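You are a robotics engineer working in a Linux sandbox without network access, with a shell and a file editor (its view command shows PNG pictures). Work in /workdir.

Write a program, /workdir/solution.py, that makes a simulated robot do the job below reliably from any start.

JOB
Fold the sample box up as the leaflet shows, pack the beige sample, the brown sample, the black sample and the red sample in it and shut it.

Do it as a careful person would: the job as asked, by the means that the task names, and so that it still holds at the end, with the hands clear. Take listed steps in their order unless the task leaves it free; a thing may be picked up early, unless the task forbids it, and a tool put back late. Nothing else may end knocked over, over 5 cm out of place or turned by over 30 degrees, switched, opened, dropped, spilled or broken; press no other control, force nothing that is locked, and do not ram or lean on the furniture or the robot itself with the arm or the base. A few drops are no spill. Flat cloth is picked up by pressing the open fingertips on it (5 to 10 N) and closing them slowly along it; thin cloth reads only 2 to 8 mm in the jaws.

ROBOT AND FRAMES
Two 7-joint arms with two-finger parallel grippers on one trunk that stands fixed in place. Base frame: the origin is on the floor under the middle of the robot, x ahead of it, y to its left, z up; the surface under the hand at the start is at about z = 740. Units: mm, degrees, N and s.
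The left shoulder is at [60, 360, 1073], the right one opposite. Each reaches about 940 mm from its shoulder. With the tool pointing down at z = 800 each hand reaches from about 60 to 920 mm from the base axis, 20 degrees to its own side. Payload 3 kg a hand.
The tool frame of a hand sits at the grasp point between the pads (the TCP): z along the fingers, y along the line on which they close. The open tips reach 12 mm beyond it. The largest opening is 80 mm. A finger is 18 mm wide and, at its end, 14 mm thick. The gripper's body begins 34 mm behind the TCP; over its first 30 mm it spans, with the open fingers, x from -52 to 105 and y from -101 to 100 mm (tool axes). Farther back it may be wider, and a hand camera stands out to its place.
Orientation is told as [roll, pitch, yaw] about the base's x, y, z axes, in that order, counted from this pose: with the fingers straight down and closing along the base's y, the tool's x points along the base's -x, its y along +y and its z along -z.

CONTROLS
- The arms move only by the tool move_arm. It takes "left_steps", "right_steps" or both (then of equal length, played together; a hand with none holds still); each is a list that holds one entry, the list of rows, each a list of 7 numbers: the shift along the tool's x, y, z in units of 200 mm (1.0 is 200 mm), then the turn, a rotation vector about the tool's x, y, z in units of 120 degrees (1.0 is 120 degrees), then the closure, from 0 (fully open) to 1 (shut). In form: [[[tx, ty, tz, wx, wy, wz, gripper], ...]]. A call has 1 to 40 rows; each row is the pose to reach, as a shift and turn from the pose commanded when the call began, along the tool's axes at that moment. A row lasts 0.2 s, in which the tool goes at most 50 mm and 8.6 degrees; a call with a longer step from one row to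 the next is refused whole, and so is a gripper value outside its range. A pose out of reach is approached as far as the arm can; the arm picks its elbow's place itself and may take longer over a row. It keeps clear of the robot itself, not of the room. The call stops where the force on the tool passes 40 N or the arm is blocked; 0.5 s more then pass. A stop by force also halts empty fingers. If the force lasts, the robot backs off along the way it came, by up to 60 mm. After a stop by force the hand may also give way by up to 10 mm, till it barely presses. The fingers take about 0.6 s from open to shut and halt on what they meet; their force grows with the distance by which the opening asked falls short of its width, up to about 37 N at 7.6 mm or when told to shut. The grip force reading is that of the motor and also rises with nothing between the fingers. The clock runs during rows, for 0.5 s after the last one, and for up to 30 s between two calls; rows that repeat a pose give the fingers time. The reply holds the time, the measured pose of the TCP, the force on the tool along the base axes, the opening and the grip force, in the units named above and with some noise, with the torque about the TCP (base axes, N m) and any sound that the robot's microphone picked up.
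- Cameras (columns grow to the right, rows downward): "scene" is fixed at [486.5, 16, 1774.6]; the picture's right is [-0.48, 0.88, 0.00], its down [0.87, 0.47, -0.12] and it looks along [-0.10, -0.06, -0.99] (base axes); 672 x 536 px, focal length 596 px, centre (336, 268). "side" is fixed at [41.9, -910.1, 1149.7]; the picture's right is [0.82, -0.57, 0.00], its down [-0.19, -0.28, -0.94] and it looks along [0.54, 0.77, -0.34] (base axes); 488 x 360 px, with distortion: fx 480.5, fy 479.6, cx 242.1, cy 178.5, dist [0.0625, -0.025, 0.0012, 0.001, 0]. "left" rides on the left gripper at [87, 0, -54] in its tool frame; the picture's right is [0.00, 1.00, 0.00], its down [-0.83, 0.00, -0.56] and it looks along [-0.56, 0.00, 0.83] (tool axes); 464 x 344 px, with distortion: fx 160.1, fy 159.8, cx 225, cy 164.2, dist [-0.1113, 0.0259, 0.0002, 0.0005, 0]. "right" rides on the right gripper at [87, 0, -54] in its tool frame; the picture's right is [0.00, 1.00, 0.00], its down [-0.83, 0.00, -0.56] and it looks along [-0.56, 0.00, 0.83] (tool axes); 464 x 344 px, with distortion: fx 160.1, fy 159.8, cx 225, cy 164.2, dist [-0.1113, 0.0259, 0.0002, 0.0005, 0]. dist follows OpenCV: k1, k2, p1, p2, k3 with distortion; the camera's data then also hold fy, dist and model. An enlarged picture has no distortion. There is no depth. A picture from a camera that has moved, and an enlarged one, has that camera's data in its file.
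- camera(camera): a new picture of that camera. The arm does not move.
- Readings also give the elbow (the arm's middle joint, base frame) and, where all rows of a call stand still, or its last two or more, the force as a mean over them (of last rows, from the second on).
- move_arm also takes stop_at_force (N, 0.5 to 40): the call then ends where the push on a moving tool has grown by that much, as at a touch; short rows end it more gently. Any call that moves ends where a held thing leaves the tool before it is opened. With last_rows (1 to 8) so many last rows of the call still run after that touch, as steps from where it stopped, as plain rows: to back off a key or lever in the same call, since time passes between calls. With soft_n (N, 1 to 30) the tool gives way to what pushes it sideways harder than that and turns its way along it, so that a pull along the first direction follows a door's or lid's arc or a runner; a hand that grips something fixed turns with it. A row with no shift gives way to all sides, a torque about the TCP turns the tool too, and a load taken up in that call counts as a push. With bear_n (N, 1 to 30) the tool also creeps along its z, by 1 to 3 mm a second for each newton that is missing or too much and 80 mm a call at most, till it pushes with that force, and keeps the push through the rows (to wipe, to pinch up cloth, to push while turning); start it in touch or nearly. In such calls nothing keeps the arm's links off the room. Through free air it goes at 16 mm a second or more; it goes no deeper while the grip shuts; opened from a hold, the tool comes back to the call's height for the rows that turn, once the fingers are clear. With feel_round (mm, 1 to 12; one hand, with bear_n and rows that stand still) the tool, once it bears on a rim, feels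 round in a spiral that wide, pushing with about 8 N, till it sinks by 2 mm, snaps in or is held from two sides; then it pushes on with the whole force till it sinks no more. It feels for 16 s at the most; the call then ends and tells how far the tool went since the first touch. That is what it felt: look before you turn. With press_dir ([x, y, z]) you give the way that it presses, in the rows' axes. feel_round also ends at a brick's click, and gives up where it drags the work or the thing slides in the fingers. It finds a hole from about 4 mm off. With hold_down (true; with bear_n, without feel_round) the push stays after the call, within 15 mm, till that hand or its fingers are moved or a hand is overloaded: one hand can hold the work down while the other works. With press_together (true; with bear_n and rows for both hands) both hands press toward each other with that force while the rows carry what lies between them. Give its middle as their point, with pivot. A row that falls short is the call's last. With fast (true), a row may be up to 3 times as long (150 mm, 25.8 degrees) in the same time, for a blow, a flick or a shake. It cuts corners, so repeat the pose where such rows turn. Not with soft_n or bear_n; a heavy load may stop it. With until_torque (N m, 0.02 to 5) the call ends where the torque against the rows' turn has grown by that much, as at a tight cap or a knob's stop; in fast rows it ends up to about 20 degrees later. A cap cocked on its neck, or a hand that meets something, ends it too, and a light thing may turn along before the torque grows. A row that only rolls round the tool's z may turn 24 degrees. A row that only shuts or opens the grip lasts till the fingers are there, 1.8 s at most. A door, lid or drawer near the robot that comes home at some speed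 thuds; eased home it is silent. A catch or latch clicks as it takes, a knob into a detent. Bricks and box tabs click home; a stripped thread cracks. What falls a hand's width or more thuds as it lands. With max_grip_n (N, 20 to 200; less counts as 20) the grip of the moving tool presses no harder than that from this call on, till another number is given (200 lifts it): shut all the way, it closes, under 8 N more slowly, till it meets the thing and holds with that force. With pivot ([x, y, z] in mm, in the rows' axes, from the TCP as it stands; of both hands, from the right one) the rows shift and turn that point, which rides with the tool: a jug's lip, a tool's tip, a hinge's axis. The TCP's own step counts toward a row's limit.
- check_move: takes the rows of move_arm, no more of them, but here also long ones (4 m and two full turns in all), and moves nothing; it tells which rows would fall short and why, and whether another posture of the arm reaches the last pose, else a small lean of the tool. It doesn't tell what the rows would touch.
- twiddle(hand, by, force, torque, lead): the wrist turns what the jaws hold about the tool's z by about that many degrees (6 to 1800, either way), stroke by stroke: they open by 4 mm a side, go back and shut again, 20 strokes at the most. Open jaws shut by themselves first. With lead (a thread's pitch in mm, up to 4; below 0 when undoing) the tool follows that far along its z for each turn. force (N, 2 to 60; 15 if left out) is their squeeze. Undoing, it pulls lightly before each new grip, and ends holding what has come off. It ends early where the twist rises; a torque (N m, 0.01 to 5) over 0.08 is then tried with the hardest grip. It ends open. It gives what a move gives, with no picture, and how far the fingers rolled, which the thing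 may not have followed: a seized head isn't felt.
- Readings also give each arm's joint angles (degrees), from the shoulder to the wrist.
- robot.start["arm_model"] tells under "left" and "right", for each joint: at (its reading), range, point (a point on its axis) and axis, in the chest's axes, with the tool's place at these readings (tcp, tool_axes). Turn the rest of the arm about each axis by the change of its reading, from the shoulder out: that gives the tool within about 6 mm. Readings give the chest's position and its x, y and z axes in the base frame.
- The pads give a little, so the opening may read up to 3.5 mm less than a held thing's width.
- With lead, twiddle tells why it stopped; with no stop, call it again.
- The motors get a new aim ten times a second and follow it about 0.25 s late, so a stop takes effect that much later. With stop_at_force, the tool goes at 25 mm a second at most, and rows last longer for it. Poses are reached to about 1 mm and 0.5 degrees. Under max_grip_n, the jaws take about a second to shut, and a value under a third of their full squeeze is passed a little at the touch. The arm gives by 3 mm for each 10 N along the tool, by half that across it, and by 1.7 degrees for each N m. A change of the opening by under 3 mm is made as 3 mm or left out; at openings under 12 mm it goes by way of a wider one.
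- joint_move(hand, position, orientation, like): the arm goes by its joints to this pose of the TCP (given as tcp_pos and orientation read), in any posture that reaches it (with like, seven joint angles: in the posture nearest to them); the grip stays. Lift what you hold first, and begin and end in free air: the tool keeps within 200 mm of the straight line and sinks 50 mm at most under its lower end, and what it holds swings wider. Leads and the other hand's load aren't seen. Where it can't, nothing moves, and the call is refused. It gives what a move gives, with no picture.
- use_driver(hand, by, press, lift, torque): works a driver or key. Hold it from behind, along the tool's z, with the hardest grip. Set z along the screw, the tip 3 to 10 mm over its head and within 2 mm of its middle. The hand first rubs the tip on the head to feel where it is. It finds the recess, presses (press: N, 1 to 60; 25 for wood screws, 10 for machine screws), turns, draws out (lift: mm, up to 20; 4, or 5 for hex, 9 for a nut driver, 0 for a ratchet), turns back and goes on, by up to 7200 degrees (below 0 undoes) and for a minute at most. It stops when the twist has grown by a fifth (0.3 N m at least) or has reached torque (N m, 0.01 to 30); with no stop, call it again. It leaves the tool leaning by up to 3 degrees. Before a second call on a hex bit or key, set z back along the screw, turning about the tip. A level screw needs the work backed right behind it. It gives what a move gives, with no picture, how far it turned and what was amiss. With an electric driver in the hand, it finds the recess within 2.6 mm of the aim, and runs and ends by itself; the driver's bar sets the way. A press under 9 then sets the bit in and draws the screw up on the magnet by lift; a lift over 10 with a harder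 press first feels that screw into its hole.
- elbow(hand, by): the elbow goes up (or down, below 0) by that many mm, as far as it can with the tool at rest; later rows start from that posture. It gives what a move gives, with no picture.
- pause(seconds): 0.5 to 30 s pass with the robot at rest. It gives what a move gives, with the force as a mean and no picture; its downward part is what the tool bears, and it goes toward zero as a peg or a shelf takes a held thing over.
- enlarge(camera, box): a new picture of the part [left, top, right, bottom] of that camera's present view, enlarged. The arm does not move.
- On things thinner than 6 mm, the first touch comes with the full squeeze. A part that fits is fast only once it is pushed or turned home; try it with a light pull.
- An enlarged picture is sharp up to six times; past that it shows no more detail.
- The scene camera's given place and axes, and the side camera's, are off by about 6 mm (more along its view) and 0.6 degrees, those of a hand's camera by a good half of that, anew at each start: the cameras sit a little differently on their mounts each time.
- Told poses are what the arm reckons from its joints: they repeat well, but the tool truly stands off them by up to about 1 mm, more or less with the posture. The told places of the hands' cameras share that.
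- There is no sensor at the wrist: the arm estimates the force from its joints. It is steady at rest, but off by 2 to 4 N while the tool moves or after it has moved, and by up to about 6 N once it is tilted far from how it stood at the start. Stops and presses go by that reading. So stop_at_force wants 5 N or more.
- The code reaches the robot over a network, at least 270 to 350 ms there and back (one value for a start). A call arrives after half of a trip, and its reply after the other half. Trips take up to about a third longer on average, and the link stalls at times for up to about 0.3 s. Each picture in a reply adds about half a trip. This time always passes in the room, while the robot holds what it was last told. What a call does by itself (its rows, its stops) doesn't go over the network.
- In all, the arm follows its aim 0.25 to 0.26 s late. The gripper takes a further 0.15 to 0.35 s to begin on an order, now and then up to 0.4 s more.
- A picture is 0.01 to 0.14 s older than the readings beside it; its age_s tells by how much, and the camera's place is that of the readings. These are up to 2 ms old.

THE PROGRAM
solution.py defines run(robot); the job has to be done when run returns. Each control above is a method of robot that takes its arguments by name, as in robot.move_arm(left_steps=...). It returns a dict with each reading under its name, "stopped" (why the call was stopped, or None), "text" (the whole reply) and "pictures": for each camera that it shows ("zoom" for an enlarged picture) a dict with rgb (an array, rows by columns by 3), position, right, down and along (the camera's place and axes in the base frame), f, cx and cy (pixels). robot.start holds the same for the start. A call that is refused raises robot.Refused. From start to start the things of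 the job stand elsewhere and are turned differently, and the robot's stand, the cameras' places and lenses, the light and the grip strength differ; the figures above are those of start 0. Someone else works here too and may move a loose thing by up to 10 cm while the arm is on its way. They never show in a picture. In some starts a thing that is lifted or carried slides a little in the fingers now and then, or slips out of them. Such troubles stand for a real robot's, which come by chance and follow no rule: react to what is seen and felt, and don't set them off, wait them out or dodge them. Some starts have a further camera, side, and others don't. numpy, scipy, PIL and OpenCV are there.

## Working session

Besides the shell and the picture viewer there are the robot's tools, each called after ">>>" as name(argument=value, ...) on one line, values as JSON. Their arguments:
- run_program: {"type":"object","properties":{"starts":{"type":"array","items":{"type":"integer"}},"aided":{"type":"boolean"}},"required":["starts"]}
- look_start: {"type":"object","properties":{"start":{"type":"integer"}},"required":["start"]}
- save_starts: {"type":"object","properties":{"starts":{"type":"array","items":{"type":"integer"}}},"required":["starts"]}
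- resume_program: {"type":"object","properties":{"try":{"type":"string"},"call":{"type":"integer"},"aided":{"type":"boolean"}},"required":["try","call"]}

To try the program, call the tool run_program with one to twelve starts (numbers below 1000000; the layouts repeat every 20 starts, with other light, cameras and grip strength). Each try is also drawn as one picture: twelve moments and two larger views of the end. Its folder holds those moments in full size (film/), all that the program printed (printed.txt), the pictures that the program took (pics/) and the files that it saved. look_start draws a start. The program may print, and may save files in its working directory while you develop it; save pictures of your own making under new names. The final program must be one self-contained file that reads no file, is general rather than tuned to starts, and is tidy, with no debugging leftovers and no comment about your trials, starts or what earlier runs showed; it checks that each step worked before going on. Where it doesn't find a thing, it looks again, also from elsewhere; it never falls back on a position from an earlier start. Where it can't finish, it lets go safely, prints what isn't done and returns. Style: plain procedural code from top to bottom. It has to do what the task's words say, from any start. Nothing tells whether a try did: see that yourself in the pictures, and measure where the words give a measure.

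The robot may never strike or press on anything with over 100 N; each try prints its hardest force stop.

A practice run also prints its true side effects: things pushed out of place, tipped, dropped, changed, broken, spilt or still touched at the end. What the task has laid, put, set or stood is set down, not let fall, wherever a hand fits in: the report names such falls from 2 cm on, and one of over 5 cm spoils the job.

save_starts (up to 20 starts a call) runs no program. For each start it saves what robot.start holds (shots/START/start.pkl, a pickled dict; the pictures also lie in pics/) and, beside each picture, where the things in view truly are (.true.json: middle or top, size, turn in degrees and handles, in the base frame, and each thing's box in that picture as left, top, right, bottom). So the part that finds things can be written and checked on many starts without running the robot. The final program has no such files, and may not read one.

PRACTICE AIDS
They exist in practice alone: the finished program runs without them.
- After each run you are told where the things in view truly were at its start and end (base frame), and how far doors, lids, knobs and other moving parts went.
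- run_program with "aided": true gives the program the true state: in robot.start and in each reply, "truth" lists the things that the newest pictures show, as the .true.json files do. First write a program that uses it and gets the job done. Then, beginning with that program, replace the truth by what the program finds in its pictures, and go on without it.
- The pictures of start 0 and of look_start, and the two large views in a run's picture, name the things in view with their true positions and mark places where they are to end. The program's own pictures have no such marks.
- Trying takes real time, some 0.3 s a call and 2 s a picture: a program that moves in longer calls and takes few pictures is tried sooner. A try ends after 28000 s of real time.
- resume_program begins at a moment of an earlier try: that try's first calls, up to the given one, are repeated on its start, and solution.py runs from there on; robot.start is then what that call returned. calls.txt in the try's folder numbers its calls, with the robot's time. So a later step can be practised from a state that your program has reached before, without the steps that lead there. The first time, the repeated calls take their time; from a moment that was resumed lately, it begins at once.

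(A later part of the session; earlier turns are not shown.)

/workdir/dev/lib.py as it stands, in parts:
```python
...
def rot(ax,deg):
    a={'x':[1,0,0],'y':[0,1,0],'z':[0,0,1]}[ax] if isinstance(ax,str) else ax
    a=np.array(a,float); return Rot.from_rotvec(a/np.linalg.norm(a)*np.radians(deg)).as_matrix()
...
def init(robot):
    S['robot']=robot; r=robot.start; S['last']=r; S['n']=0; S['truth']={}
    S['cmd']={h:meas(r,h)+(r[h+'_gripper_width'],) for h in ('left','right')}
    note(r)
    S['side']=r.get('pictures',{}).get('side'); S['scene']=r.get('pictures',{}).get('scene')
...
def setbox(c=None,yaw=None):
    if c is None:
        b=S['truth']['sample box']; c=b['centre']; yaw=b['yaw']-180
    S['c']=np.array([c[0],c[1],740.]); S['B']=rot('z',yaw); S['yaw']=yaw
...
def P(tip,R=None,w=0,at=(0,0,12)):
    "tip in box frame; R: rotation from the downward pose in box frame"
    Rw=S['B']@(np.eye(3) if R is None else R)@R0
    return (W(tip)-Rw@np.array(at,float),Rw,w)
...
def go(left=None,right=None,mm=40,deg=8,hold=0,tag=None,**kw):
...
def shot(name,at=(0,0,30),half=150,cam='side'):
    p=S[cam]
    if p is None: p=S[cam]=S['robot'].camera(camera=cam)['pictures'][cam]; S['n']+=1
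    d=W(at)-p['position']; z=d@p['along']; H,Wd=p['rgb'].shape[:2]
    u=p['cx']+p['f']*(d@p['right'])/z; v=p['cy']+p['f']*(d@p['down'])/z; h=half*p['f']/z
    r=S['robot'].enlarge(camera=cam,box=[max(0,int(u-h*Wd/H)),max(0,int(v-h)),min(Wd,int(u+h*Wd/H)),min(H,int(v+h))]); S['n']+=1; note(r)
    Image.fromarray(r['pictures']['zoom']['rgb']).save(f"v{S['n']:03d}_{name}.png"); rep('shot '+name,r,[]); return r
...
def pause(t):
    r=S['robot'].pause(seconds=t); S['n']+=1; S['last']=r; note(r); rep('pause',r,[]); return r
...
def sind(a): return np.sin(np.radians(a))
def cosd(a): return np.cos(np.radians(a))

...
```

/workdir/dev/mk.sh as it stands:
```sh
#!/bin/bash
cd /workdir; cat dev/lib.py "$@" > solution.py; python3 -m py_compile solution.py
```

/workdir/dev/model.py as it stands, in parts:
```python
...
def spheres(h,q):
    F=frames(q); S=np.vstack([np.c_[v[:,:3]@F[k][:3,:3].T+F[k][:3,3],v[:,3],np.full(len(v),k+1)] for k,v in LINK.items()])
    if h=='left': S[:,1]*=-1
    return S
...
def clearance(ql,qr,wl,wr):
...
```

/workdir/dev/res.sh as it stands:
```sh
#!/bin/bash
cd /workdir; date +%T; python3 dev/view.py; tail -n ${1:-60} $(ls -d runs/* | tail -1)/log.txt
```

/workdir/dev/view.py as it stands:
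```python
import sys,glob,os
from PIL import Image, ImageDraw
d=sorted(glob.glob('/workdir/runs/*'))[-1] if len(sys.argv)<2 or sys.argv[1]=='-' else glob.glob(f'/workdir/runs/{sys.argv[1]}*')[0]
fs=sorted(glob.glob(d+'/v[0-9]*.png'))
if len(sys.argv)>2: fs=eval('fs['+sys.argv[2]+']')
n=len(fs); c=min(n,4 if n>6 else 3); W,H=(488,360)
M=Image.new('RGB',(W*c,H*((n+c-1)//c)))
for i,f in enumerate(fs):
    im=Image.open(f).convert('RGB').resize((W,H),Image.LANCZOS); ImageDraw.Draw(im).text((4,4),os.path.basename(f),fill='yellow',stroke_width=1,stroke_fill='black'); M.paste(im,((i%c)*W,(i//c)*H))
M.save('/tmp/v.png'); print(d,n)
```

>>> run_program(starts=[17], aided=true)

```text
start 17: the program ran to its end; ended at 70 s after 26 calls; force stops 2, the hardest at 40 N; side effects: none; picture: runs/014_start17/film.png
truly, at the start (base frame, mm): sample box middle [467.0, -171.0, 741.0], turned 159.0 degrees; sample middle [358.0, 53.0, 749.0], turned -139.0 degrees; sample box inside top [467.0, -173.0, 743.0], turned 159.0 degrees; sample middle [510.0, 329.0, 749.0], turned 1.0 degrees; sample middle [441.0, 157.0, 749.0], turned -22.0 degrees; sample middle [583.0, 243.0, 749.0], turned 85.0 degrees; sample box left side middle [570.0, -212.0, 741.0], turned to 0.0 degrees (shut 90.0, open 0.0); sample box front wall middle [506.0, -73.0, 741.0], turned to -0.0 degrees (shut 90.0, open 0.0); sample box wall top middle [516.0, -48.0, 741.0], turned to -0.0 degrees (shut 90.0, open 0.0); sample box left front ear middle [609.0, -111.0, 741.0], turned to -0.0 degrees (shut 90.0, open 0.0); sample box back wall middle [429.0, -269.0, 741.0], turned to -0.0 degrees (shut 90.0, open 0.0); sample box inner wall middle [525.0, -24.0, 741.0], turned to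 0.0 degrees (shut 90.0, open 0.0); sample box right side middle [365.0, -131.0, 741.0], turned to 0.0 degrees (shut 90.0, open 0.0); sample box left back ear middle [532.0, -309.0, 741.0], turned to 0.0 degrees (shut 90.0, open 0.0); sample box right front ear middle [404.0, -31.0, 741.0], turned to -0.0 degrees (shut 90.0, open 0.0); sample box right back ear middle [327.0, -229.0, 741.0], turned to 0.0 degrees (shut 90.0, open 0.0)
truly, at the end (base frame, mm): sample box middle [419.0, -153.0, 741.0], turned 160.0 degrees; sample middle [357.0, 54.0, 749.0], turned -139.0 degrees; sample box inside top [418.0, -155.0, 743.0], turned 160.0 degrees; sample middle [510.0, 329.0, 749.0], turned 1.0 degrees; sample middle [441.0, 157.0, 749.0], turned -22.0 degrees; sample middle [583.0, 243.0, 749.0], turned 85.0 degrees; sample box left side middle [522.0, -191.0, 742.0], turned to 0.0 degrees (shut 90.0, open 0.0); sample box left back ear middle [486.0, -289.0, 742.0], turned to 0.9 degrees (shut 90.0, open 0.0); sample box left front ear middle [558.0, -90.0, 742.0], turned to 0.3 degrees (shut 90.0, open 0.0); sample box back wall middle [383.0, -252.0, 742.0], turned to 0.0 degrees (shut 90.0, open 0.0); sample box front wall middle [454.0, -54.0, 742.0], turned to 0.0 degrees (shut 90.0, open 0.0); sample box wall top middle [463.0, -29.0, 742.0], turned to 0.0 degrees (shut 90.0, open 0.0); sample box left lid wing middle [442.0, -383.0, 742.0], turned to 0.1 degrees (shut 90.0, open 0.0); sample box inner wall middle [472.0, -4.0, 742.0], turned to -0.0 degrees (shut 90.0, open 0.0); sample box lid middle [349.0, -347.0, 742.0], turned to -0.0 degrees (shut 90.0, open 0.0); sample box right side middle [315.0, -116.0, 742.0], turned to 0.1 degrees (shut 90.0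, open 0.0)
truly, parts that move: sample box left side turns from 90 (shut) to 0 (open) degrees: 0 at the start, -0.1 to 0.1 on the way, 0 at the end; sample box front wall turns from 90 (shut) to 0 (open) degrees: -0 at the start, -0 to 0.3 on the way, 0 at the end; sample box wall top turns from 90 (shut) to 0 (open) degrees: -0 at the start, -0 to -0 on the way, 0 at the end; sample box left front ear turns from 90 (shut) to 0 (open) degrees: -0 at the start, -0 to 0.3 on the way, 0.3 at the end; sample box back wall turns from 90 (shut) to 0 (open) degrees: -0 at the start, -0 to 0.1 on the way, 0 at the end; sample box inner wall turns from 90 (shut) to 0 (open) degrees: 0 at the start, 0 to 0 on the way, -0 at the end; sample box right side turns from 90 (shut) to 0 (open) degrees: 0 at the start, 0 to 0.1 on the way, 0.1 at the end; sample box left back ear turns from 90 (shut) to 0 (open) degrees: 0 at the start, 0 to 0.9 on the way, 0.9 at the end
```

```bash
cd /workdir; dev/res.sh
```

```text
22:38:40
/workdir/runs/014_start17 3
[1] above 2.5 R tip[ 96.5  -0.3 119.6] err[-0.1 -0.2 -0.4] F[-1.7 -0.2 -1.4] w79.9 g0 |   box[0. 0. 1.] dy0 tilt0 | 
[2] low 4.0 R tip[96.6 -1.   6.6] err[ 0.1 -0.9 -0.5] F[-1.7 -0.6 -0.3] w79.9 g0 |   box[0. 0. 1.] dy0 tilt0 | 
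[3] press 6.0 R tip[96.9 -0.4  1.4] err[ 0.4 -0.4  6.8] F[-4.3 -4.8 17.4] w79.9 g0 |   box[0.9 0.4 1. ] dy0 tilt0 | 
[4] squeeze 7.3 R tip[98.3 -0.1  3. ] err[0. 0. 0.] F[-0.4 -3.1 -0.5] w50.7 g2 |   box[-20.5  -2.5   2. ] dy1 tilt0 | stopped in row 3 (right hand): the force on the tool passed its limit at 40 N (the reading
[5] th15 phi6 w76 8.9 R tip[95.3  0.2  3.4] err[1.  0.2 2.2] F[-2.8 -4.5  9.3] w0.0 g16 |   box[-11.3  -1.1   1. ] dy1 tilt0 | 
[6] th30 phi14 w74 10.5 R tip[92.5  0.   6.7] err[ 0.6 -0.  -1.2] F[-1.9 -1.1 -1. ] w0.0 g16 |   box[-13.2  -1.9   1. ] dy1 tilt0 | 
[7] shot p1  |   box[-13.2  -1.9   1. ] dy1 tilt0 | 
[8] th45 phi22 w70 12.6 R tip[87.9 -0.  12.8] err[-0.   0.  -0.8] F[ 0.5 -1.3 -0.8] w0.0 g15 |   box[-13.2  -1.9   1. ] dy1 tilt0 | 
[9] th60 phi30 w64 14.2 R tip[83.   0.1 17.1] err[ 0.3  0.1 -1.2] F[-1.9 -1.5 -2.2] w0.0 g16 |   box[-13.2  -1.9   1. ] dy1 tilt0 | 
[10] back 16.4 R tip[92.9 -0.2  6.4] err[ 0.6 -0.2 -0.6] F[-1.6 -0.8 -0.5] w0.0 g16 |   box[-12.3  -1.5   1. ] dy1 tilt0 | 
[11] open 17.9 R tip[96.5  1.4 12.3] err[2.3 1.3 4.9] F[ 2.7 -0.8 11.6] w77.9 g0 |   box[-42.   -2.2   1. ] dy2 tilt0 | 
[12] rel 19.7 R tip[97.3  1.4  3.9] err[0.8 1.3 4.5] F[ 0.2 -1.  12.4] w79.6 g0 |   box[-42.9  -2.6   1. ] dy2 tilt0 | 
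[13] th24 phi2 w73 21.3 R tip[94.5  1.6  3.7] err[1.3 1.6 4.6] F[-1.7 -1.  14.4] w70.4 g0 |   box[-42.   -2.2   1. ] dy2 tilt0 | 
[14] th45 phi12 w68 23.7 R tip[91.3  1.5 10.3] err[1.8 1.4 2.8] F[ 0.8 -0.7  8.1] w65.6 g0 |   box[-42.   -2.2   1. ] dy2 tilt0 | 
[15] th70 phi24 w58 26.1 R tip[82.2  1.2 18.4] err[0.2 1.1 3.5] F[-0.  -1.6 12.5] w53.7 g0 |   box[-42.   -2.2   1. ] dy2 tilt0 | 
[16] shot p2  |   box[-42.   -2.2   1. ] dy2 tilt0 | 
[17] w45 28.9 R tip[76.3  0.4 18. ] err[0.9 0.3 4.5] F[ 3.3 -2.5 16.7] w45.2 g0 |   box[-43.9  -2.9   1. ] dy2 tilt0 | 
[18] w35 30.7 R tip[73.4  0.3 15.8] err[2.5 0.2 4.5] F[ 6.3 -3.6 17.1] w35.4 g0 |   box[-42.   -2.2   1. ] dy2 tilt0 | 
[19] w25 31.8 R tip[73.5  0.7 16.5] err[0. 0. 0.] F[ 1.2 -2.2  4.3] w34.7 g0 |   box[-44.2  -2.    2. ] dy2 tilt0 | stopped in row 2 (right hand): the force on the tool passed its limit at 40 N (the reading
[20] w18 34.8 R tip[63.2  0.4 11.5] err[-0.1  0.4  3.9] F[ 1.2 -2.  10.9] w15.6 g0 |   box[-48.3  -2.5   1. ] dy2 tilt0 | 
[21] shot p3  |   box[-48.3  -2.5   1. ] dy2 tilt0 | 
[22] rel 39.5 R tip[83.8  1.2 17.4] err[-2.4  1.2  4. ] F[-5.2 -1.6 12.4] w64.9 g0 |   box[-52.2  -0.8   1. ] dy2 tilt0 | 
[23] again 43.7 R tip[63.6  0.4 12. ] err[0.3 0.3 4.4] F[ 3.2 -0.7 14. ] w18.7 g0 |   box[-50.  -1.   1.] dy1 tilt0 | 
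[24] pause 64.5 |   box[-50.  -1.   1.] dy1 tilt0 | 
[25] rel 68.7 R tip[84.3  1.  17.3] err[-1.9  0.9  3.9] F[-3.9 -1.1 10.2] w64.9 g0 |   box[-52.2  -0.8   1. ] dy1 tilt0 | 
[26] up 70.3 R tip[89.9 -0.9 67.8] err[-1.  -0.9 -0.7] F[ 0.  -2.6 -0.9] w70.0 g0 |   box[-51.3  -0.4   1. ] dy1 tilt0 | 
```

```bash
cd /workdir
cat > dev/ov.py <<'E'
import pickle, numpy as np, cv2, sys
sys.path.insert(0,'dev')
from model import *
def proj(p,X):
    d=X-p['position']; z=d@p['along']; x=d@p['right']/z; y=d@p['down']/z
    if 'dist' in p:
        k1,k2,p1,p2,k3=p['dist']; r=x*x+y*y; f=1+k1*r+k2*r*r
        x,y=x*f+2*p1*x*y+p2*(r+2*x*x), y*f+p1*(r+2*y*y)+2*p2*x*y
    return p['cx']+p['f']*x, p['cy']+p.get('fy',p['f'])*y,z
T=[]
for i,c in ((0,'scene'),(17,'scene'),(9,'scene'),(0,'side'),(17,'side'),(10,'side')):
    d=pickle.load(open(f'shots/{i}/start.pkl','rb')); p=d['pictures'][c]
    k=640/p['rgb'].shape[1]; im=cv2.resize(p['rgb'][...,::-1],None,fx=k,fy=k); m=np.zeros(im.shape[:2],'u1')
    for h in ('left','right'):
        S=spheres(h,d[h+'_joint angles']); u,v,z=proj(p,S[:,:3])
        for a,b,zz,r in zip(u,v,z,S[:,3]):
            if zz>100: cv2.circle(m,(int(a*k),int(b*k)),int(r*p['f']/zz*k),255,-1)
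    cs,_=cv2.findContours(m,cv2.RETR_LIST,1); cv2.drawContours(im,cs,-1,(0,0,255),1)
    o=np.zeros((520,640,3),'u1'); o[:min(520,im.shape[0])]=im[:520]; T.append(o)
cv2.imwrite('/tmp/v.png',np.vstack([np.hstack(T[:3]),np.hstack(T[3:])]))
E
python3 dev/ov.py; awk '{print $1,$18,$19,$20,"|",$21,$22,$23,"|",$24,$25,$26,$27,$28,$29,$30,"|",$31,$32,$33}' runs/012_start17/joints.txt | sed -n '1p;3p;8p;14p'; python3 - <<'E'
import pickle
for i in range(20):
    d=pickle.load(open(f'/workdir/shots/{i}/start.pkl','rb'))
    print(i,d['left_tcp_pos'],d['left_orientation'],d['left_joint angles'],d['right_tcp_pos'],d['right_orientation'],d['right_joint angles'],d['chest position'])
E
```

```text
1 558.4 -206.8 872.0 | -0.2 0.0 69.2 | 12.4 14.3 4.5 133.4 -2.4 32.3 -50.3 | 212.7 -320.1 1359.1
3 558.6 -206.6 753.4 | 1.5 0.0 69.2 | 11.8 31.8 4.4 129.5 -4.1 20.1 -49.7 | 290.0 -304.9 1297.9
9 541.6 -199.4 772.8 | -26.9 -0.1 68.9 | 64.5 38.2 -40.6 143.1 -10.8 -10.5 -24.0 | 214.1 -161.9 1283.1
16 530.1 -195.0 766.7 | -27.7 -0.4 68.9 | 67.6 40.0 -42.3 144.3 -12.6 -12.7 -19.7 | 206.1 -150.2 1275.9
0 [511.0, 136.6, 988.9] [0.0, -0.1, 0.1] [20.6, -1.5, 5.7, 133.4, 0.2, 48.0, 26.3] [626.9, -299.4, 1035.1] [0.0, 0.0, 0.0] [5.0, 5.8, 1.1, 116.7, -0.1, 57.4, 6.2] [-0.1, 0.0, 1073.0]
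1 [570.8, 188.8, 1007.0] [0.0, 0.0, 0.0] [13.8, 2.7, 4.8, 125.2, -0.3, 52.2, 18.8] [532.3, -355.6, 1019.2] [0.0, 0.0, 0.0] [0.1, -9.2, 0.4, 137.2, 0.1, 52.0, 0.5] [0.1, -0.0, 1072.8]
2 [605.7, 248.1, 1061.3] [0.0, 0.0, 0.1] [7.5, 2.2, 4.2, 117.4, -0.2, 60.5, 11.8] [589.9, -284.5, 1045.9] [0.0, -0.1, 0.1] [5.3, -0.7, 2.8, 123.2, 0.0, 57.4, 8.0] [0.0, 0.0, 1073.1]
3 [534.9, 339.9, 1066.5] [0.0, 0.0, 0.0] [0.9, -12.0, 1.4, 132.8, 0.3, 59.2, 2.2] [660.7, -141.6, 1041.7] [0.0, 0.0, 0.0] [15.3, 17.1, 5.3, 100.1, -1.7, 62.8, 21.1] [-0.1, 0.1, 1072.9]
4 [557.1, 376.4, 1044.5] [0.1, 0.0, -0.2] [-2.5, -6.9, 0.6, 130.7, -0.1, 56.1, -2.0] [652.4, -143.7, 1069.0] [0.0, 0.0, 0.0] [14.7, 14.5, 5.9, 99.8, -1.6, 65.8, 21.1] [0.1, -0.1, 1072.9]
5 [569.4, 307.1, 1032.4] [0.0, 0.1, -0.1] [4.2, -3.5, 1.8, 128.7, 0.1, 54.9, 5.8] [615.3, -240.5, 1071.1] [0.0, 0.0, 0.0] [7.2, 3.5, 5.1, 114.2, -0.3, 62.3, 12.4] [-0.1, 0.0, 1073.1]
6 [517.9, 274.0, 991.2] [0.0, 0.0, 0.0] [5.8, -7.8, 4.8, 140.3, 0.9, 47.4, 10.0] [535.7, -246.8, 1055.7] [0.0, 0.0, 0.0] [7.5, -9.0, 5.7, 131.2, 1.1, 57.8, 12.6] [-0.2, -0.2, 1073.0]
7 [618.6, 287.6, 1062.4] [0.0, -0.1, 0.0] [4.1, 3.1, 3.3, 116.1, -0.2, 60.8, 7.5] [498.0, -200.3, 1013.3] [0.0, 0.0, 0.0] [14.3, -9.7, 5.6, 138.8, 1.2, 50.9, 19.1] [-0.0, -0.0, 1072.8]
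8 [603.4, 331.0, 1040.5] [0.0, 0.0, 0.0] [4.1, 1.2, -1.0, 121.7, 0.0, 57.0, 3.1] [506.1, -156.8, 1003.2] [0.0, -0.1, 0.1] [19.4, -4.9, 5.1, 135.1, 0.5, 49.7, 24.0] [-0.2, 0.0, 1073.2]
9 [527.1, 353.7, 1040.8] [0.0, 0.0, 0.0] [0.7, -11.7, 0.1, 136.5, 0.0, 55.2, 0.7] [607.1, -161.0, 1002.6] [0.0, 0.0, 0.0] [14.3, 10.0, 5.9, 116.3, -1.3, 53.8, 20.9] [0.1, 0.1, 1073.0]
10 [491.7, 226.5, 1008.9] [0.0, 0.0, 0.0] [9.7, -11.8, 7.5, 141.6, 2.0, 50.1, 15.7] [482.5, -218.6, 1075.1] [0.0, 0.0, 0.0] [9.3, -17.9, 8.6, 137.1, 3.0, 60.7, 16.0] [0.0, -0.0, 1072.8]
11 [551.7, 319.3, 1000.0] [0.0, 0.0, 0.0] [1.7, -4.0, 3.0, 134.5, 0.3, 49.5, 4.6] [543.9, -145.8, 1034.1] [0.0, 0.0, 0.0] [17.0, -0.9, 6.8, 125.3, 0.1, 55.6, 23.8] [0.1, -0.0, 1073.0]
12 [536.6, 280.8, 978.8] [0.0, 0.0, 0.1] [5.4, -3.7, 4.1, 137.8, 0.4, 45.9, 9.2] [598.1, -147.2, 984.2] [-0.1, 0.1, 0.1] [17.7, 10.8, 4.0, 118.1, -1.0, 51.2, 22.2] [0.1, 0.0, 1073.0]
13 [554.5, 159.5, 991.7] [0.0, 0.0, 0.0] [14.2, 3.1, 8.0, 127.2, -0.6, 49.8, 22.5] [453.2, -249.0, 1045.1] [0.0, -0.1, -0.1] [7.8, -22.8, 7.7, 146.2, 3.5, 56.3, 13.1] [0.1, -0.1, 1072.9]
14 [541.4, 361.5, 997.2] [0.0, 0.0, 0.0] [-0.4, -5.8, 0.2, 137.0, 0.1, 48.7, -0.2] [527.8, -193.0, 1077.3] [0.0, 0.0, 0.0] [13.7, -8.9, 5.7, 127.8, 1.0, 61.1, 18.8] [0.2, -0.1, 1073.1]
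15 [511.9, 154.8, 1061.5] [0.0, 0.0, 0.0] [18.5, -8.1, 5.8, 129.4, 0.9, 58.7, 23.7] [534.7, -308.0, 1071.9] [0.0, 0.0, 0.0] [2.1, -11.9, 4.0, 131.9, 0.9, 60.0, 5.5] [0.1, 0.0, 1073.1]
16 [657.3, 228.5, 979.2] [0.0, 0.0, 0.1] [7.7, 16.4, 5.1, 110.9, -1.8, 52.8, 13.7] [559.7, -323.5, 996.1] [0.0, 0.0, 0.1] [2.7, -2.5, 1.4, 133.4, 0.0, 49.1, 4.1] [0.1, -0.1, 1073.0]
17 [522.4, 294.5, 1003.1] [0.0, 0.0, 0.0] [3.5, -8.7, 4.5, 139.3, 0.9, 49.4, 7.4] [506.3, -158.9, 990.0] [0.0, 0.0, 0.0] [19.5, -3.8, 4.7, 136.0, 0.4, 47.8, 23.9] [-0.0, -0.1, 1073.0]
18 [578.9, 320.8, 1033.2] [0.0, 0.1, 0.0] [2.5, -2.2, 1.9, 127.0, 0.1, 55.2, 4.3] [485.3, -184.3, 973.4] [0.1, -0.2, 0.2] [17.0, -7.0, 5.5, 142.5, 1.0, 44.3, 21.5] [-0.0, -0.1, 1072.9]
19 [482.1, 218.8, 1017.8] [0.0, 0.1, 0.0] [10.0, -13.8, 8.4, 142.2, 2.5, 51.6, 16.6] [600.5, -307.7, 1012.3] [0.0, 0.0, 0.0] [5.3, 2.9, 0.2, 124.1, 0.0, 53.0, 5.5] [0.2, -0.0, 1073.0]
```

View /tmp/v.png

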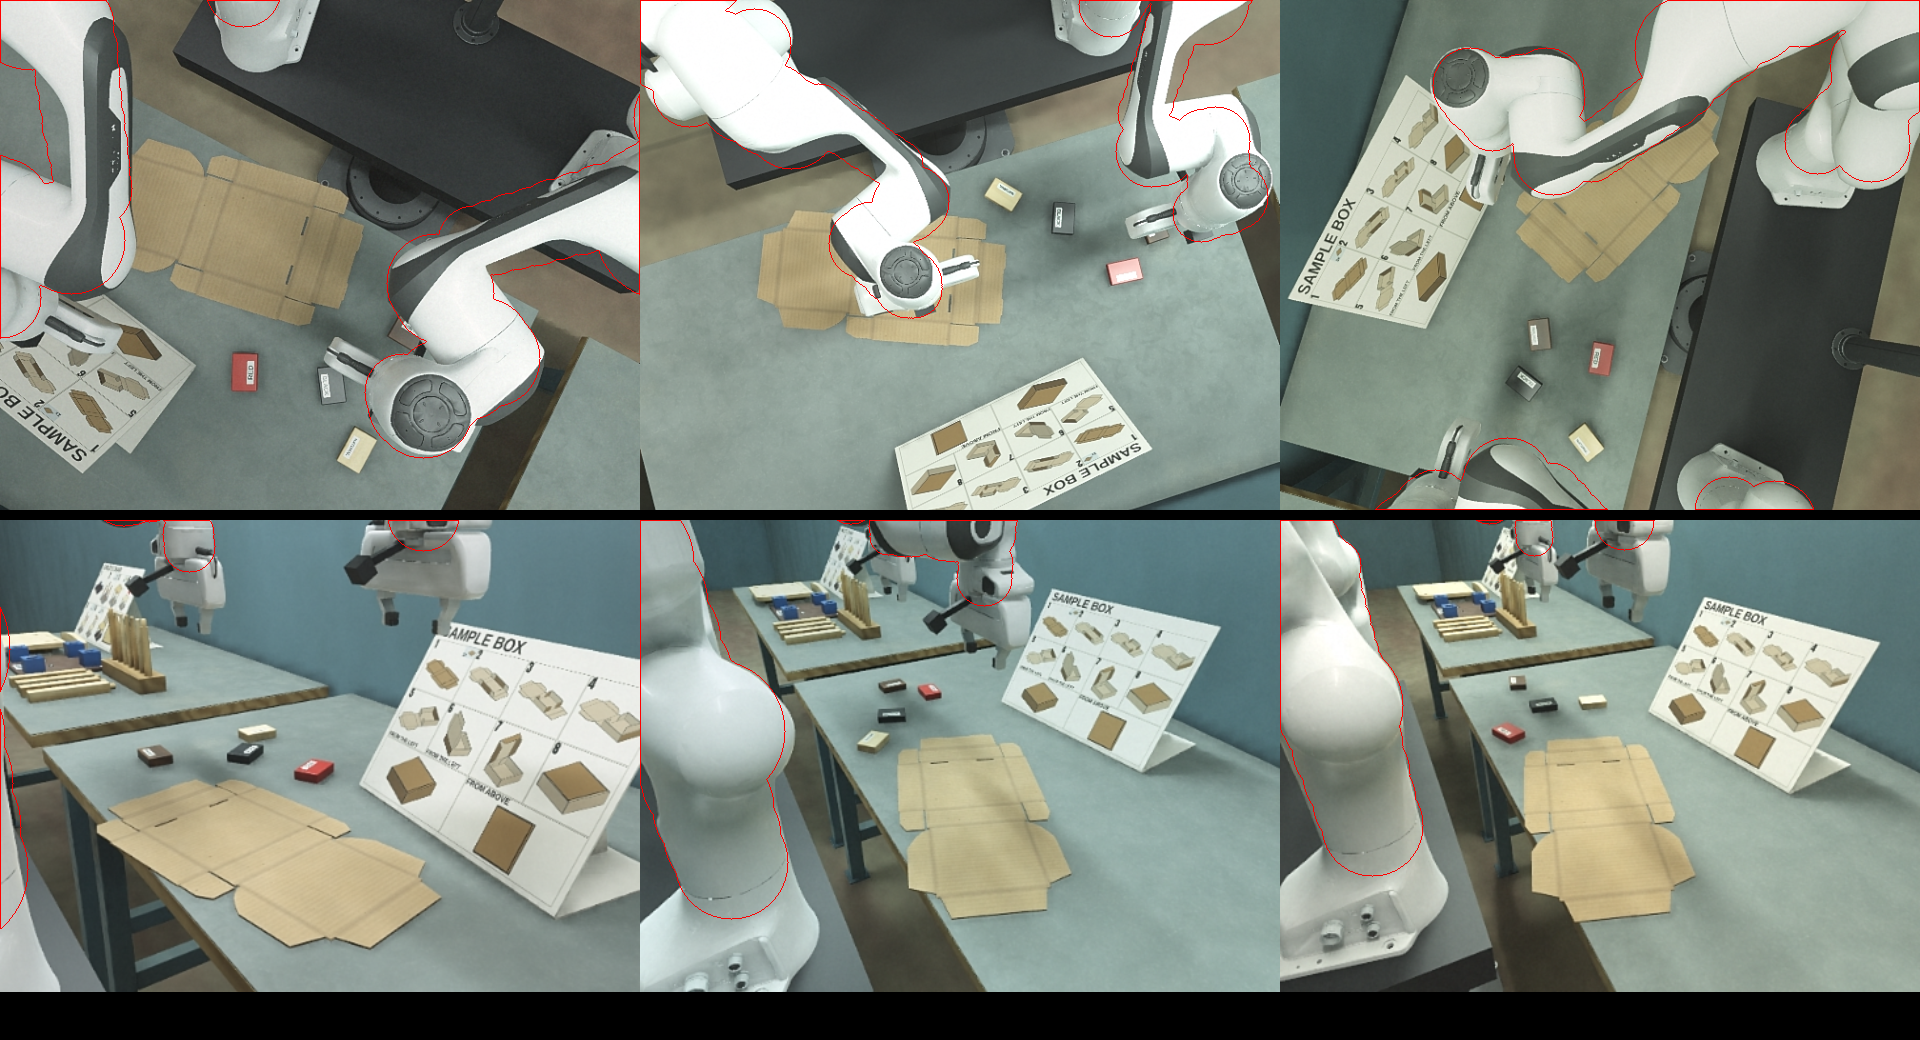

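```bash
cd /workdir; cat >> dev/lib.py <<'E'
def O(yaw,ty=0,tx=0):
    "yaw 0: camera to -X; wrist leans by ty toward +Y and tx toward +X"
    return rot('x',-ty)@rot('y',tx)@rot('z',yaw)
def pol(L,a): return L*cosd(a),L*sind(a)
E
cat > dev/e1.py <<'E'
def run(robot):
    init(robot); setbox(); S['both']=1
    HL=O(-179,0,-10)
    go(left=P([0,100,150],O(-90),80),right=P([150,-40,150],O(90),0),deg=8,tag='above')
    go(left=P([0,100,10],HL,80),tag='low')
    go(left=P([0,100,-6.5],HL,80),mm=4,hold=2,tag='hold')
    for sg in (1,-1):
        R=O(90,-10)
        Q=lambda u,z,Y=-40: P([sg*(86.6+u+14),Y,z+1],R,0)
        L=47
        go(right=[Q(L+5,100)],tag='over')
        go(right=[Q(L+5,5)],tag='down')
        go(right=[Q(L+4,-1),Q(L-5,-1)],mm=4,hold=1,tag='edge')
        go(right=[Q(*pol(L-5,a)) for a in (10,20,30,38)],mm=6,hold=1,tag='p1')
        go(right=[Q(L+4,26),Q(L+4,0.5)],mm=10,hold=1,tag='rel')
        go(right=[Q(L*cosd(a)-2.5,L*sind(a)-9.5) for a in (13,22,31,40,50,62)],mm=6,hold=1,tag='p2')
        go(right=[Q(8,31),Q(-6,27)],mm=8,hold=1,tag='120')
        go(right=[Q(-17,22)],mm=6,hold=1,tag='137')
        shot('over',(0,0,40),170)
        if sg==1: pause(15)
        go(right=[Q(-6,27),Q(30,30),Q(30,100)],mm=15,hold=1,tag='rel')
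E
dev/mk.sh dev/e1.py
```

```text
(no output)
```

>>> run_program(starts=[17], aided=true)

```text
start 17: the program ran to its end; ended at 66 s after 24 calls; force stops 1, the hardest at 51 N; side effects: sample box is still touched; sample box inner is still touched; picture: runs/015_start17/film.png
truly, at the start (base frame, mm): sample box middle [467.0, -171.0, 741.0], turned 159.0 degrees; sample middle [358.0, 53.0, 749.0], turned -139.0 degrees; sample box inside top [467.0, -173.0, 743.0], turned 159.0 degrees; sample middle [510.0, 329.0, 749.0], turned 1.0 degrees; sample middle [441.0, 157.0, 749.0], turned -22.0 degrees; sample middle [583.0, 243.0, 749.0], turned 85.0 degrees; sample box left side middle [570.0, -212.0, 741.0], turned to 0.0 degrees (shut 90.0, open 0.0); sample box front wall middle [506.0, -73.0, 741.0], turned to -0.0 degrees (shut 90.0, open 0.0); sample box wall top middle [516.0, -48.0, 741.0], turned to -0.0 degrees (shut 90.0, open 0.0); sample box left front ear middle [609.0, -111.0, 741.0], turned to -0.0 degrees (shut 90.0, open 0.0); sample box back wall middle [429.0, -269.0, 741.0], turned to -0.0 degrees (shut 90.0, open 0.0); sample box inner wall middle [525.0, -24.0, 741.0], turned to 0.0 degrees (shut 90.0, open 0.0); sample box right side middle [365.0, -131.0, 741.0], turned to 0.0 degrees (shut 90.0, open 0.0); sample box left back ear middle [532.0, -309.0, 741.0], turned to 0.0 degrees (shut 90.0, open 0.0); sample box right front ear middle [404.0, -31.0, 741.0], turned to -0.0 degrees (shut 90.0, open 0.0); sample box right back ear middle [327.0, -229.0, 741.0], turned to 0.0 degrees (shut 90.0, open 0.0)
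truly, at the end (base frame, mm): sample box middle [472.0, -170.0, 742.0], turned 158.0 degrees; sample middle [358.0, 53.0, 749.0], turned -139.0 degrees; sample box inside top [471.0, -172.0, 743.0], turned 158.0 degrees; sample middle [510.0, 329.0, 749.0], turned 1.0 degrees; sample middle [441.0, 157.0, 749.0], turned -22.0 degrees; sample middle [583.0, 243.0, 749.0], turned 85.0 degrees; sample box front wall middle [511.0, -73.0, 742.0], turned to 0.0 degrees (shut 90.0, open 0.0); sample box wall top middle [521.0, -48.0, 742.0], turned to -0.1 degrees (shut 90.0, open 0.0); sample box inner wall middle [531.0, -23.0, 742.0], turned to 0.1 degrees (shut 90.0, open 0.0); sample box left front ear middle [599.0, -106.0, 764.0], turned to 0.0 degrees (shut 90.0, open 0.0); sample box right front ear middle [410.0, -29.0, 742.0], turned to 0.3 degrees (shut 90.0, open 0.0); sample box right side middle [370.0, -129.0, 742.0], turned to 0.0 degrees (shut 90.0, open 0.0); sample box right back ear middle [330.0, -226.0, 742.0], turned to 0.0 degrees (shut 90.0, open 0.0); sample box left side middle [559.0, -206.0, 764.0], turned to 71.0 degrees (shut 90.0, open 0.0); sample box back wall middle [432.0, -268.0, 741.0], turned to 0.0 degrees (shut 90.0, open 0.0); sample box right lid wing middle [301.0, -326.0, 742.0], turned to 0.0 degrees (shut 90.0, open 0.0)
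truly, parts that move: sample box left side turns from 90 (shut) to 0 (open) degrees: 0 at the start, 0 to 120.7 on the way, 71 at the end; sample box front wall turns from 90 (shut) to 0 (open) degrees: -0 at the start, -0 to -0 on the way, 0 at the end; sample box wall top turns from 90 (shut) to 0 (open) degrees: -0 at the start, -0.2 to -0 on the way, -0.1 at the end; sample box left front ear turns from 90 (shut) to 0 (open) degrees: -0 at the start, -0 to -0 on the way, 0 at the end; sample box back wall turns from 90 (shut) to 0 (open) degrees: -0 at the start, -0.1 to -0 on the way, 0 at the end; sample box inner wall turns from 90 (shut) to 0 (open) degrees: 0 at the start, 0 to 0.3 on the way, 0.1 at the end; sample box right side turns from 90 (shut) to 0 (open) degrees: 0 at the start, 0 to 0.1 on the way, 0 at the end; sample box left back ear turns from 90 (shut) to 0 (open) degrees: 0 at the start, 0 to 0 on the way, 0 at the end
```

```bash
cd /workdir; dev/res.sh
```

```text
22:46:32
/workdir/runs/015_start17 2
[1] above 3.5 L tip[  0.3 100.  150.7] err[ 0.3 -0.1  0.7] F[ 1.  -2.  -1.5] w79.9 g0 R tip[149.8 -40.2 149.8] err[-0.2 -0.2 -0.2] F[ 0.  -0.1 -0.2] w0.0 g16 |   box[0. 0. 1.] dy0 tilt0 | 
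[2] low 6.7 L tip[ 0.4 99.9 10.1] err[ 0.5 -0.   0.1] F[ 0.2 -1.2 -0.7] w79.9 g0 R F[ 1.1 -0.1 -0.1] |   box[0. 0. 1.] dy0 tilt0 | 
[3] hold 8.9 L tip[ 0.7 99.7  4.4] err[ 0.7 -0.3 10.9] F[-4.5  3.5 22.4] w79.9 g0 R F[ 1.1 -0.1 -0.1] |   box[0.9 0.4 1. ] dy0 tilt0 | 
[4] over 10.2 L F[-4.4  3.3 22.1] R tip[152.4 -40.4 101.5] err[-0.3 -0.3  0.5] F[-1.6 -0.6  0.7] w0.0 g16 |   box[0.9 0.4 1. ] dy0 tilt0 | 
[5] down 11.6 L F[-4.2  3.1 22.8] R tip[152.3 -40.    6.9] err[-0.3  0.1  0.9] F[-1.6 -0.3  1.3] w0.0 g15 |   box[0.9 0.4 1. ] dy0 tilt0 | 
[6] edge 13.6 L F[-4.6  3.3 22.5] R tip[146.3 -41.1   1.7] err[ 3.6 -1.1  1.7] F[ 6.5 -2.4  3.3] w0.0 g16 |   box[ 0.4 -0.9  1. ] dy-1 tilt0 | 
[7] p1 15.9 L F[-5.   1.7 23. ] R tip[137.  -42.4  26.9] err[ 3.2 -2.3  0. ] F[ 7.7 -5.6 -0.2] w0.0 g16 | sF=33  box[-0.6 -1.3  2. ] dy-1 tilt0 | 
[8] rel 18.1 L F[-4.6  1.6 22.6] R tip[151.  -40.3   1.6] err[-0.6 -0.2  0.1] F[-0.4 -1.7 -0.5] w0.0 g15 | sF=11  box[-0.6 -1.3  1. ] dy-1 tilt0 | 
[9] p2 21.4 L F[-4.3  1.2 22.4] R tip[122.  -40.5  33.6] err[ 1.8 -0.4  0.6] F[ 3.2 -1.3 -1.3] w0.0 g16 | sF=60  box[-0.6 -1.3  1. ] dy-1 tilt0 | 
[10] 120 23.2 L F[-4.   1.3 22.2] R tip[ 98.  -40.   32.3] err[3.3 0.1 4.3] F[4.7 0.6 7.4] w0.0 g16 | sF=92  box[-0.6 -1.3  1. ] dy-1 tilt0 | 
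[11] 137 24.8 L F[-4.   1.2 22.2] R tip[ 85.4 -40.2  27. ] err[ 1.7 -0.2  4. ] F[ 1.5 -0.7  6.6] w0.0 g16 | sF=119  box[-0.6 -1.3  1. ] dy-1 tilt0 | 
[12] shot over  | sF=119  box[-0.6 -1.3  1. ] dy-1 tilt0 | 
[13] pause 41.1 L F[-3.6  1.1 22.2] R F[ 1.3 -1.   4.8] | sF=121  box[-0.6 -1.3  1. ] dy-1 tilt0 | 
[14] rel 43.9 L F[-3.6  1.  22.2] R tip[130.1 -39.9 101. ] err[-0.5  0.1 -0. ] F[-0.5 -0.3  0.4] w0.0 g16 | sF=71  box[-0.6 -1.3  1. ] dy-1 tilt0 | 
[15] over 46.4 L F[-3.8  1.1 22.5] R tip[-152.8  -40.9  101.3] err[-0.3 -0.9  0.3] F[-1.  -0.6 -0.7] w0.0 g16 | sF=71  box[-0.6 -1.3  1. ] dy-1 tilt0 | 
[16] down 48.4 L F[-0.2 -1.6  5. ] R tip[-153.1  -39.8   13. ] err[0. 0. 0.] F[-0.4  0.4  0.6] w0.0 g16 | sF=71  box[0.8 3.5 1. ] dy-1 tilt0 | stopped in row 3 (left hand): the force on the tool passed its limit at 51 N (the readings the left forearm leant on something, up to 29 N
[17] edge 50.3 L F[ 0.9 -0.8 -0.3] R tip[-152.3  -39.9    8.4] err[0. 0. 0.] F[-2.1 -1.3  1.5] w0.0 g16 | sF=71  box[1.2 2.6 1. ] dy-1 tilt0 | stopped in row 3 (left hand): the arm was blocked (hand on something outside); the command the left forearm leant on something, up to 17 N
[18] p1 52.7 L F[ 1.  -1.3  0. ] R tip[-134.   -39.5   26.5] err[-0.3  0.5 -0.4] F[-0.2 -0.2 -0.7] w0.0 g16 | sF=71  box[1.2 2.6 2. ] dy-1 tilt0 | 
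[19] rel 55.3 L F[ 1.  -1.8 -1.3] R tip[-151.6  -39.6    1.7] err[-0.1  0.5  0.2] F[-2.1  0.8  2.3] w0.0 g16 | sF=71  box[1.2 2.6 1. ] dy-1 tilt0 | 
[20] p2 59.1 L F[ 0.6 -1.  -1.4] R tip[-120.1  -40.4   33.1] err[ 0.  -0.4  0.1] F[ 0.1 -0.6  0.3] w0.0 g16 | sF=71  box[3.4 2.4 2. ] dy-1 tilt0 | 
[21] 120 60.8 L F[ 0.5 -0.9 -1.5] R tip[-94.5 -40.2  27.6] err[ 0.1 -0.2 -0.4] F[ 0.1 -0.4 -0.3] w0.0 g15 | sF=71  box[3.4 2.4 2. ] dy-1 tilt0 | 
[22] 137 62.4 L F[ 0.6 -1.  -1.5] R tip[-83.7 -40.4  23.2] err[-0.2 -0.4  0.2] F[-1.8  0.2  0.9] w0.0 g16 | sF=71  box[3.4 2.4 2. ] dy-1 tilt0 | 
[23] shot over  | sF=71  box[3.4 2.4 2. ] dy-1 tilt0 | 
[24] rel 65.8 L F[-0.6 -1.3 -0.2] R tip[-130.7  -40.   100.8] err[-0.1  0.  -0.2] F[-0.6 -2.6 -1.2] w0.0 g15 | sF=71  box[4.3 2.7 1. ] dy-1 tilt0 | 
```

```bash
cd /workdir; cat > dev/chk.py <<'E'
import sys,glob; sys.path.insert(0,'dev')
from model import *
np.set_printoptions(precision=0,suppress=True,linewidth=200)
d=sorted(glob.glob('runs/*'))[-1] if len(sys.argv)<2 else glob.glob(f'runs/{sys.argv[1]}*')[0]
for l in np.loadtxt(d+'/joints.txt'):
    L,R=l[1:17],l[17:33]; c=clearance(L[6:13],R[6:13],40,40)
    print(int(l[0]),L[:3],L[6:13],R[:3],R[6:13],round(c[0]),c[1])
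E
python3 dev/chk.py; grep -n "stopped in row" runs/015_start17/calls.txt | head; cat runs/015_start17/calls.txt | cut -c1-400 | sed -n '14,18p'
```

```text
1 [503. -78. 903.] [ 23.  27.  23. 110. -14.  46. -57.] [ 592. -262.  902.] [  9.  13.   1. 129.  -0.  38. -58.] 20 L6-R5
2 [501. -77. 762.] [  19.   44.   24.  112.  -49.   25. -120.] [ 592. -262.  902.] [  9.  13.   1. 129.  -1.  38. -58.] 55 Lhand-Rhand0
3 [501. -77. 756.] [  20.   44.   24.  111.  -50.   25. -119.] [ 592. -262.  902.] [  9.  13.   1. 129.  -1.  38. -58.] 56 Lhand-Rhand0
4 [501. -77. 756.] [  19.   44.   24.  111.  -50.   25. -119.] [ 594. -265.  853.] [  2.  19.   7. 132.  15.  25. -73.] 46 Lhand-Rhand1
5 [501. -78. 756.] [  20.   44.   24.  111.  -50.   25. -119.] [ 594. -265.  759.] [  1.  33.   9. 129.  16.  14. -76.] 25 Lhand-R5
6 [501. -78. 756.] [  19.   44.   24.  111.  -50.   25. -119.] [ 588. -264.  754.] [  1.  33.   9. 130.  16.  12. -76.] 16 Lhand-R5
7 [501. -78. 756.] [  19.   44.   24.  111.  -50.   25. -120.] [ 579. -262.  779.] [  1.  28.   9. 133.  16.  14. -75.] 27 Lhand-Rhand1
8 [501. -78. 756.] [  19.   44.   24.  111.  -50.   25. -120.] [ 593. -265.  753.] [  2.  33.   8. 129.  17.  14. -77.] 21 Lhand-R5
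9 [501. -78. 756.] [  19.   44.   24.  111.  -50.   25. -120.] [ 566. -254.  785.] [  2.  26.   9. 136.  17.  14. -75.] 19 Lhand-Rhand1
10 [501. -78. 756.] [  19.   44.   24.  111.  -50.   25. -120.] [ 543. -245.  784.] [  2.  24.  11. 139.  19.  11. -75.] 18 Lhand-Rhand1
11 [501. -78. 756.] [  19.   44.   24.  111.  -50.   25. -120.] [ 532. -241.  779.] [  2.  25.  12. 141.  19.  10. -75.] 18 Lhand-Rhand1
13 [501. -78. 756.] [  19.   44.   24.  111.  -50.   25. -120.] [ 531. -241.  778.] [  2.  25.  12. 141.  19.  10. -75.] 19 Lhand-Rhand1
14 [501. -78. 756.] [  19.   44.   24.  111.  -50.   25. -120.] [ 573. -257.  853.] [  2.  16.   9. 136.  15.  23. -72.] 30 Lhand-Rhand1
15 [501. -78. 756.] [  19.   44.   24.  111.  -50.   25. -120.] [ 309. -156.  853.] [ 21.  -9.  28. 172.  48.  10. -66.] 22 Lhand-Rhand1
16 [503. -77. 757.] [  19.   44.   24.  111.  -50.   25. -120.] [ 309. -155.  765.] [  38.   20.   12.  151.  120.   -1. -141.] 3 L5-R5
17 [502. -78. 756.] [  19.   44.   24.  111.  -50.   25. -120.] [ 310. -156.  760.] [  58.   20.   -5.  153.  114.    5. -131.] 1 L5-R5
18 [502. -78. 756.] [  19.   44.   24.  111.  -50.   25. -120.] [ 327. -162.  778.] [  53.   15.   -3.  156.   99.    4. -118.] 15 L5-R5
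19 [502. -78. 756.] [  19.   44.   24.  111.  -50.   25. -120.] [ 310. -156.  754.] [  79.   23.  -25.  154.  112.   12. -124.] 3 L5-R5
20 [502. -78. 756.] [  19.   44.   24.  111.  -50.   25. -120.] [ 340. -168.  785.] [  82.   17.  -34.  157.   94.   12. -111.] 19 Lhand-Rhand1
21 [502. -78. 756.] [  19.   44.   24.  111.  -50.   25. -120.] [ 364. -177.  779.] [  79.   19.  -35.  155.   91.   15. -112.] 17 L5-R5
22 [502. -78. 756.] [  19.   44.   24.  111.  -50.   25. -120.] [ 374. -181.  775.] [  78.   21.  -35.  154.   92.   16. -114.] 13 L6-R5
24 [502. -78. 756.] [  19.   44.   24.  111.  -50.   25. -120.] [ 330. -163.  853.] [ 65.  -8. -29. 173.  13.   6. -46.] 21 Lhand-Rhand1
14 43.9 s move_arm
15 46.4 s move_arm
16 48.4 s move_arm
17 50.3 s move_arm
18 52.7 s move_arm
```

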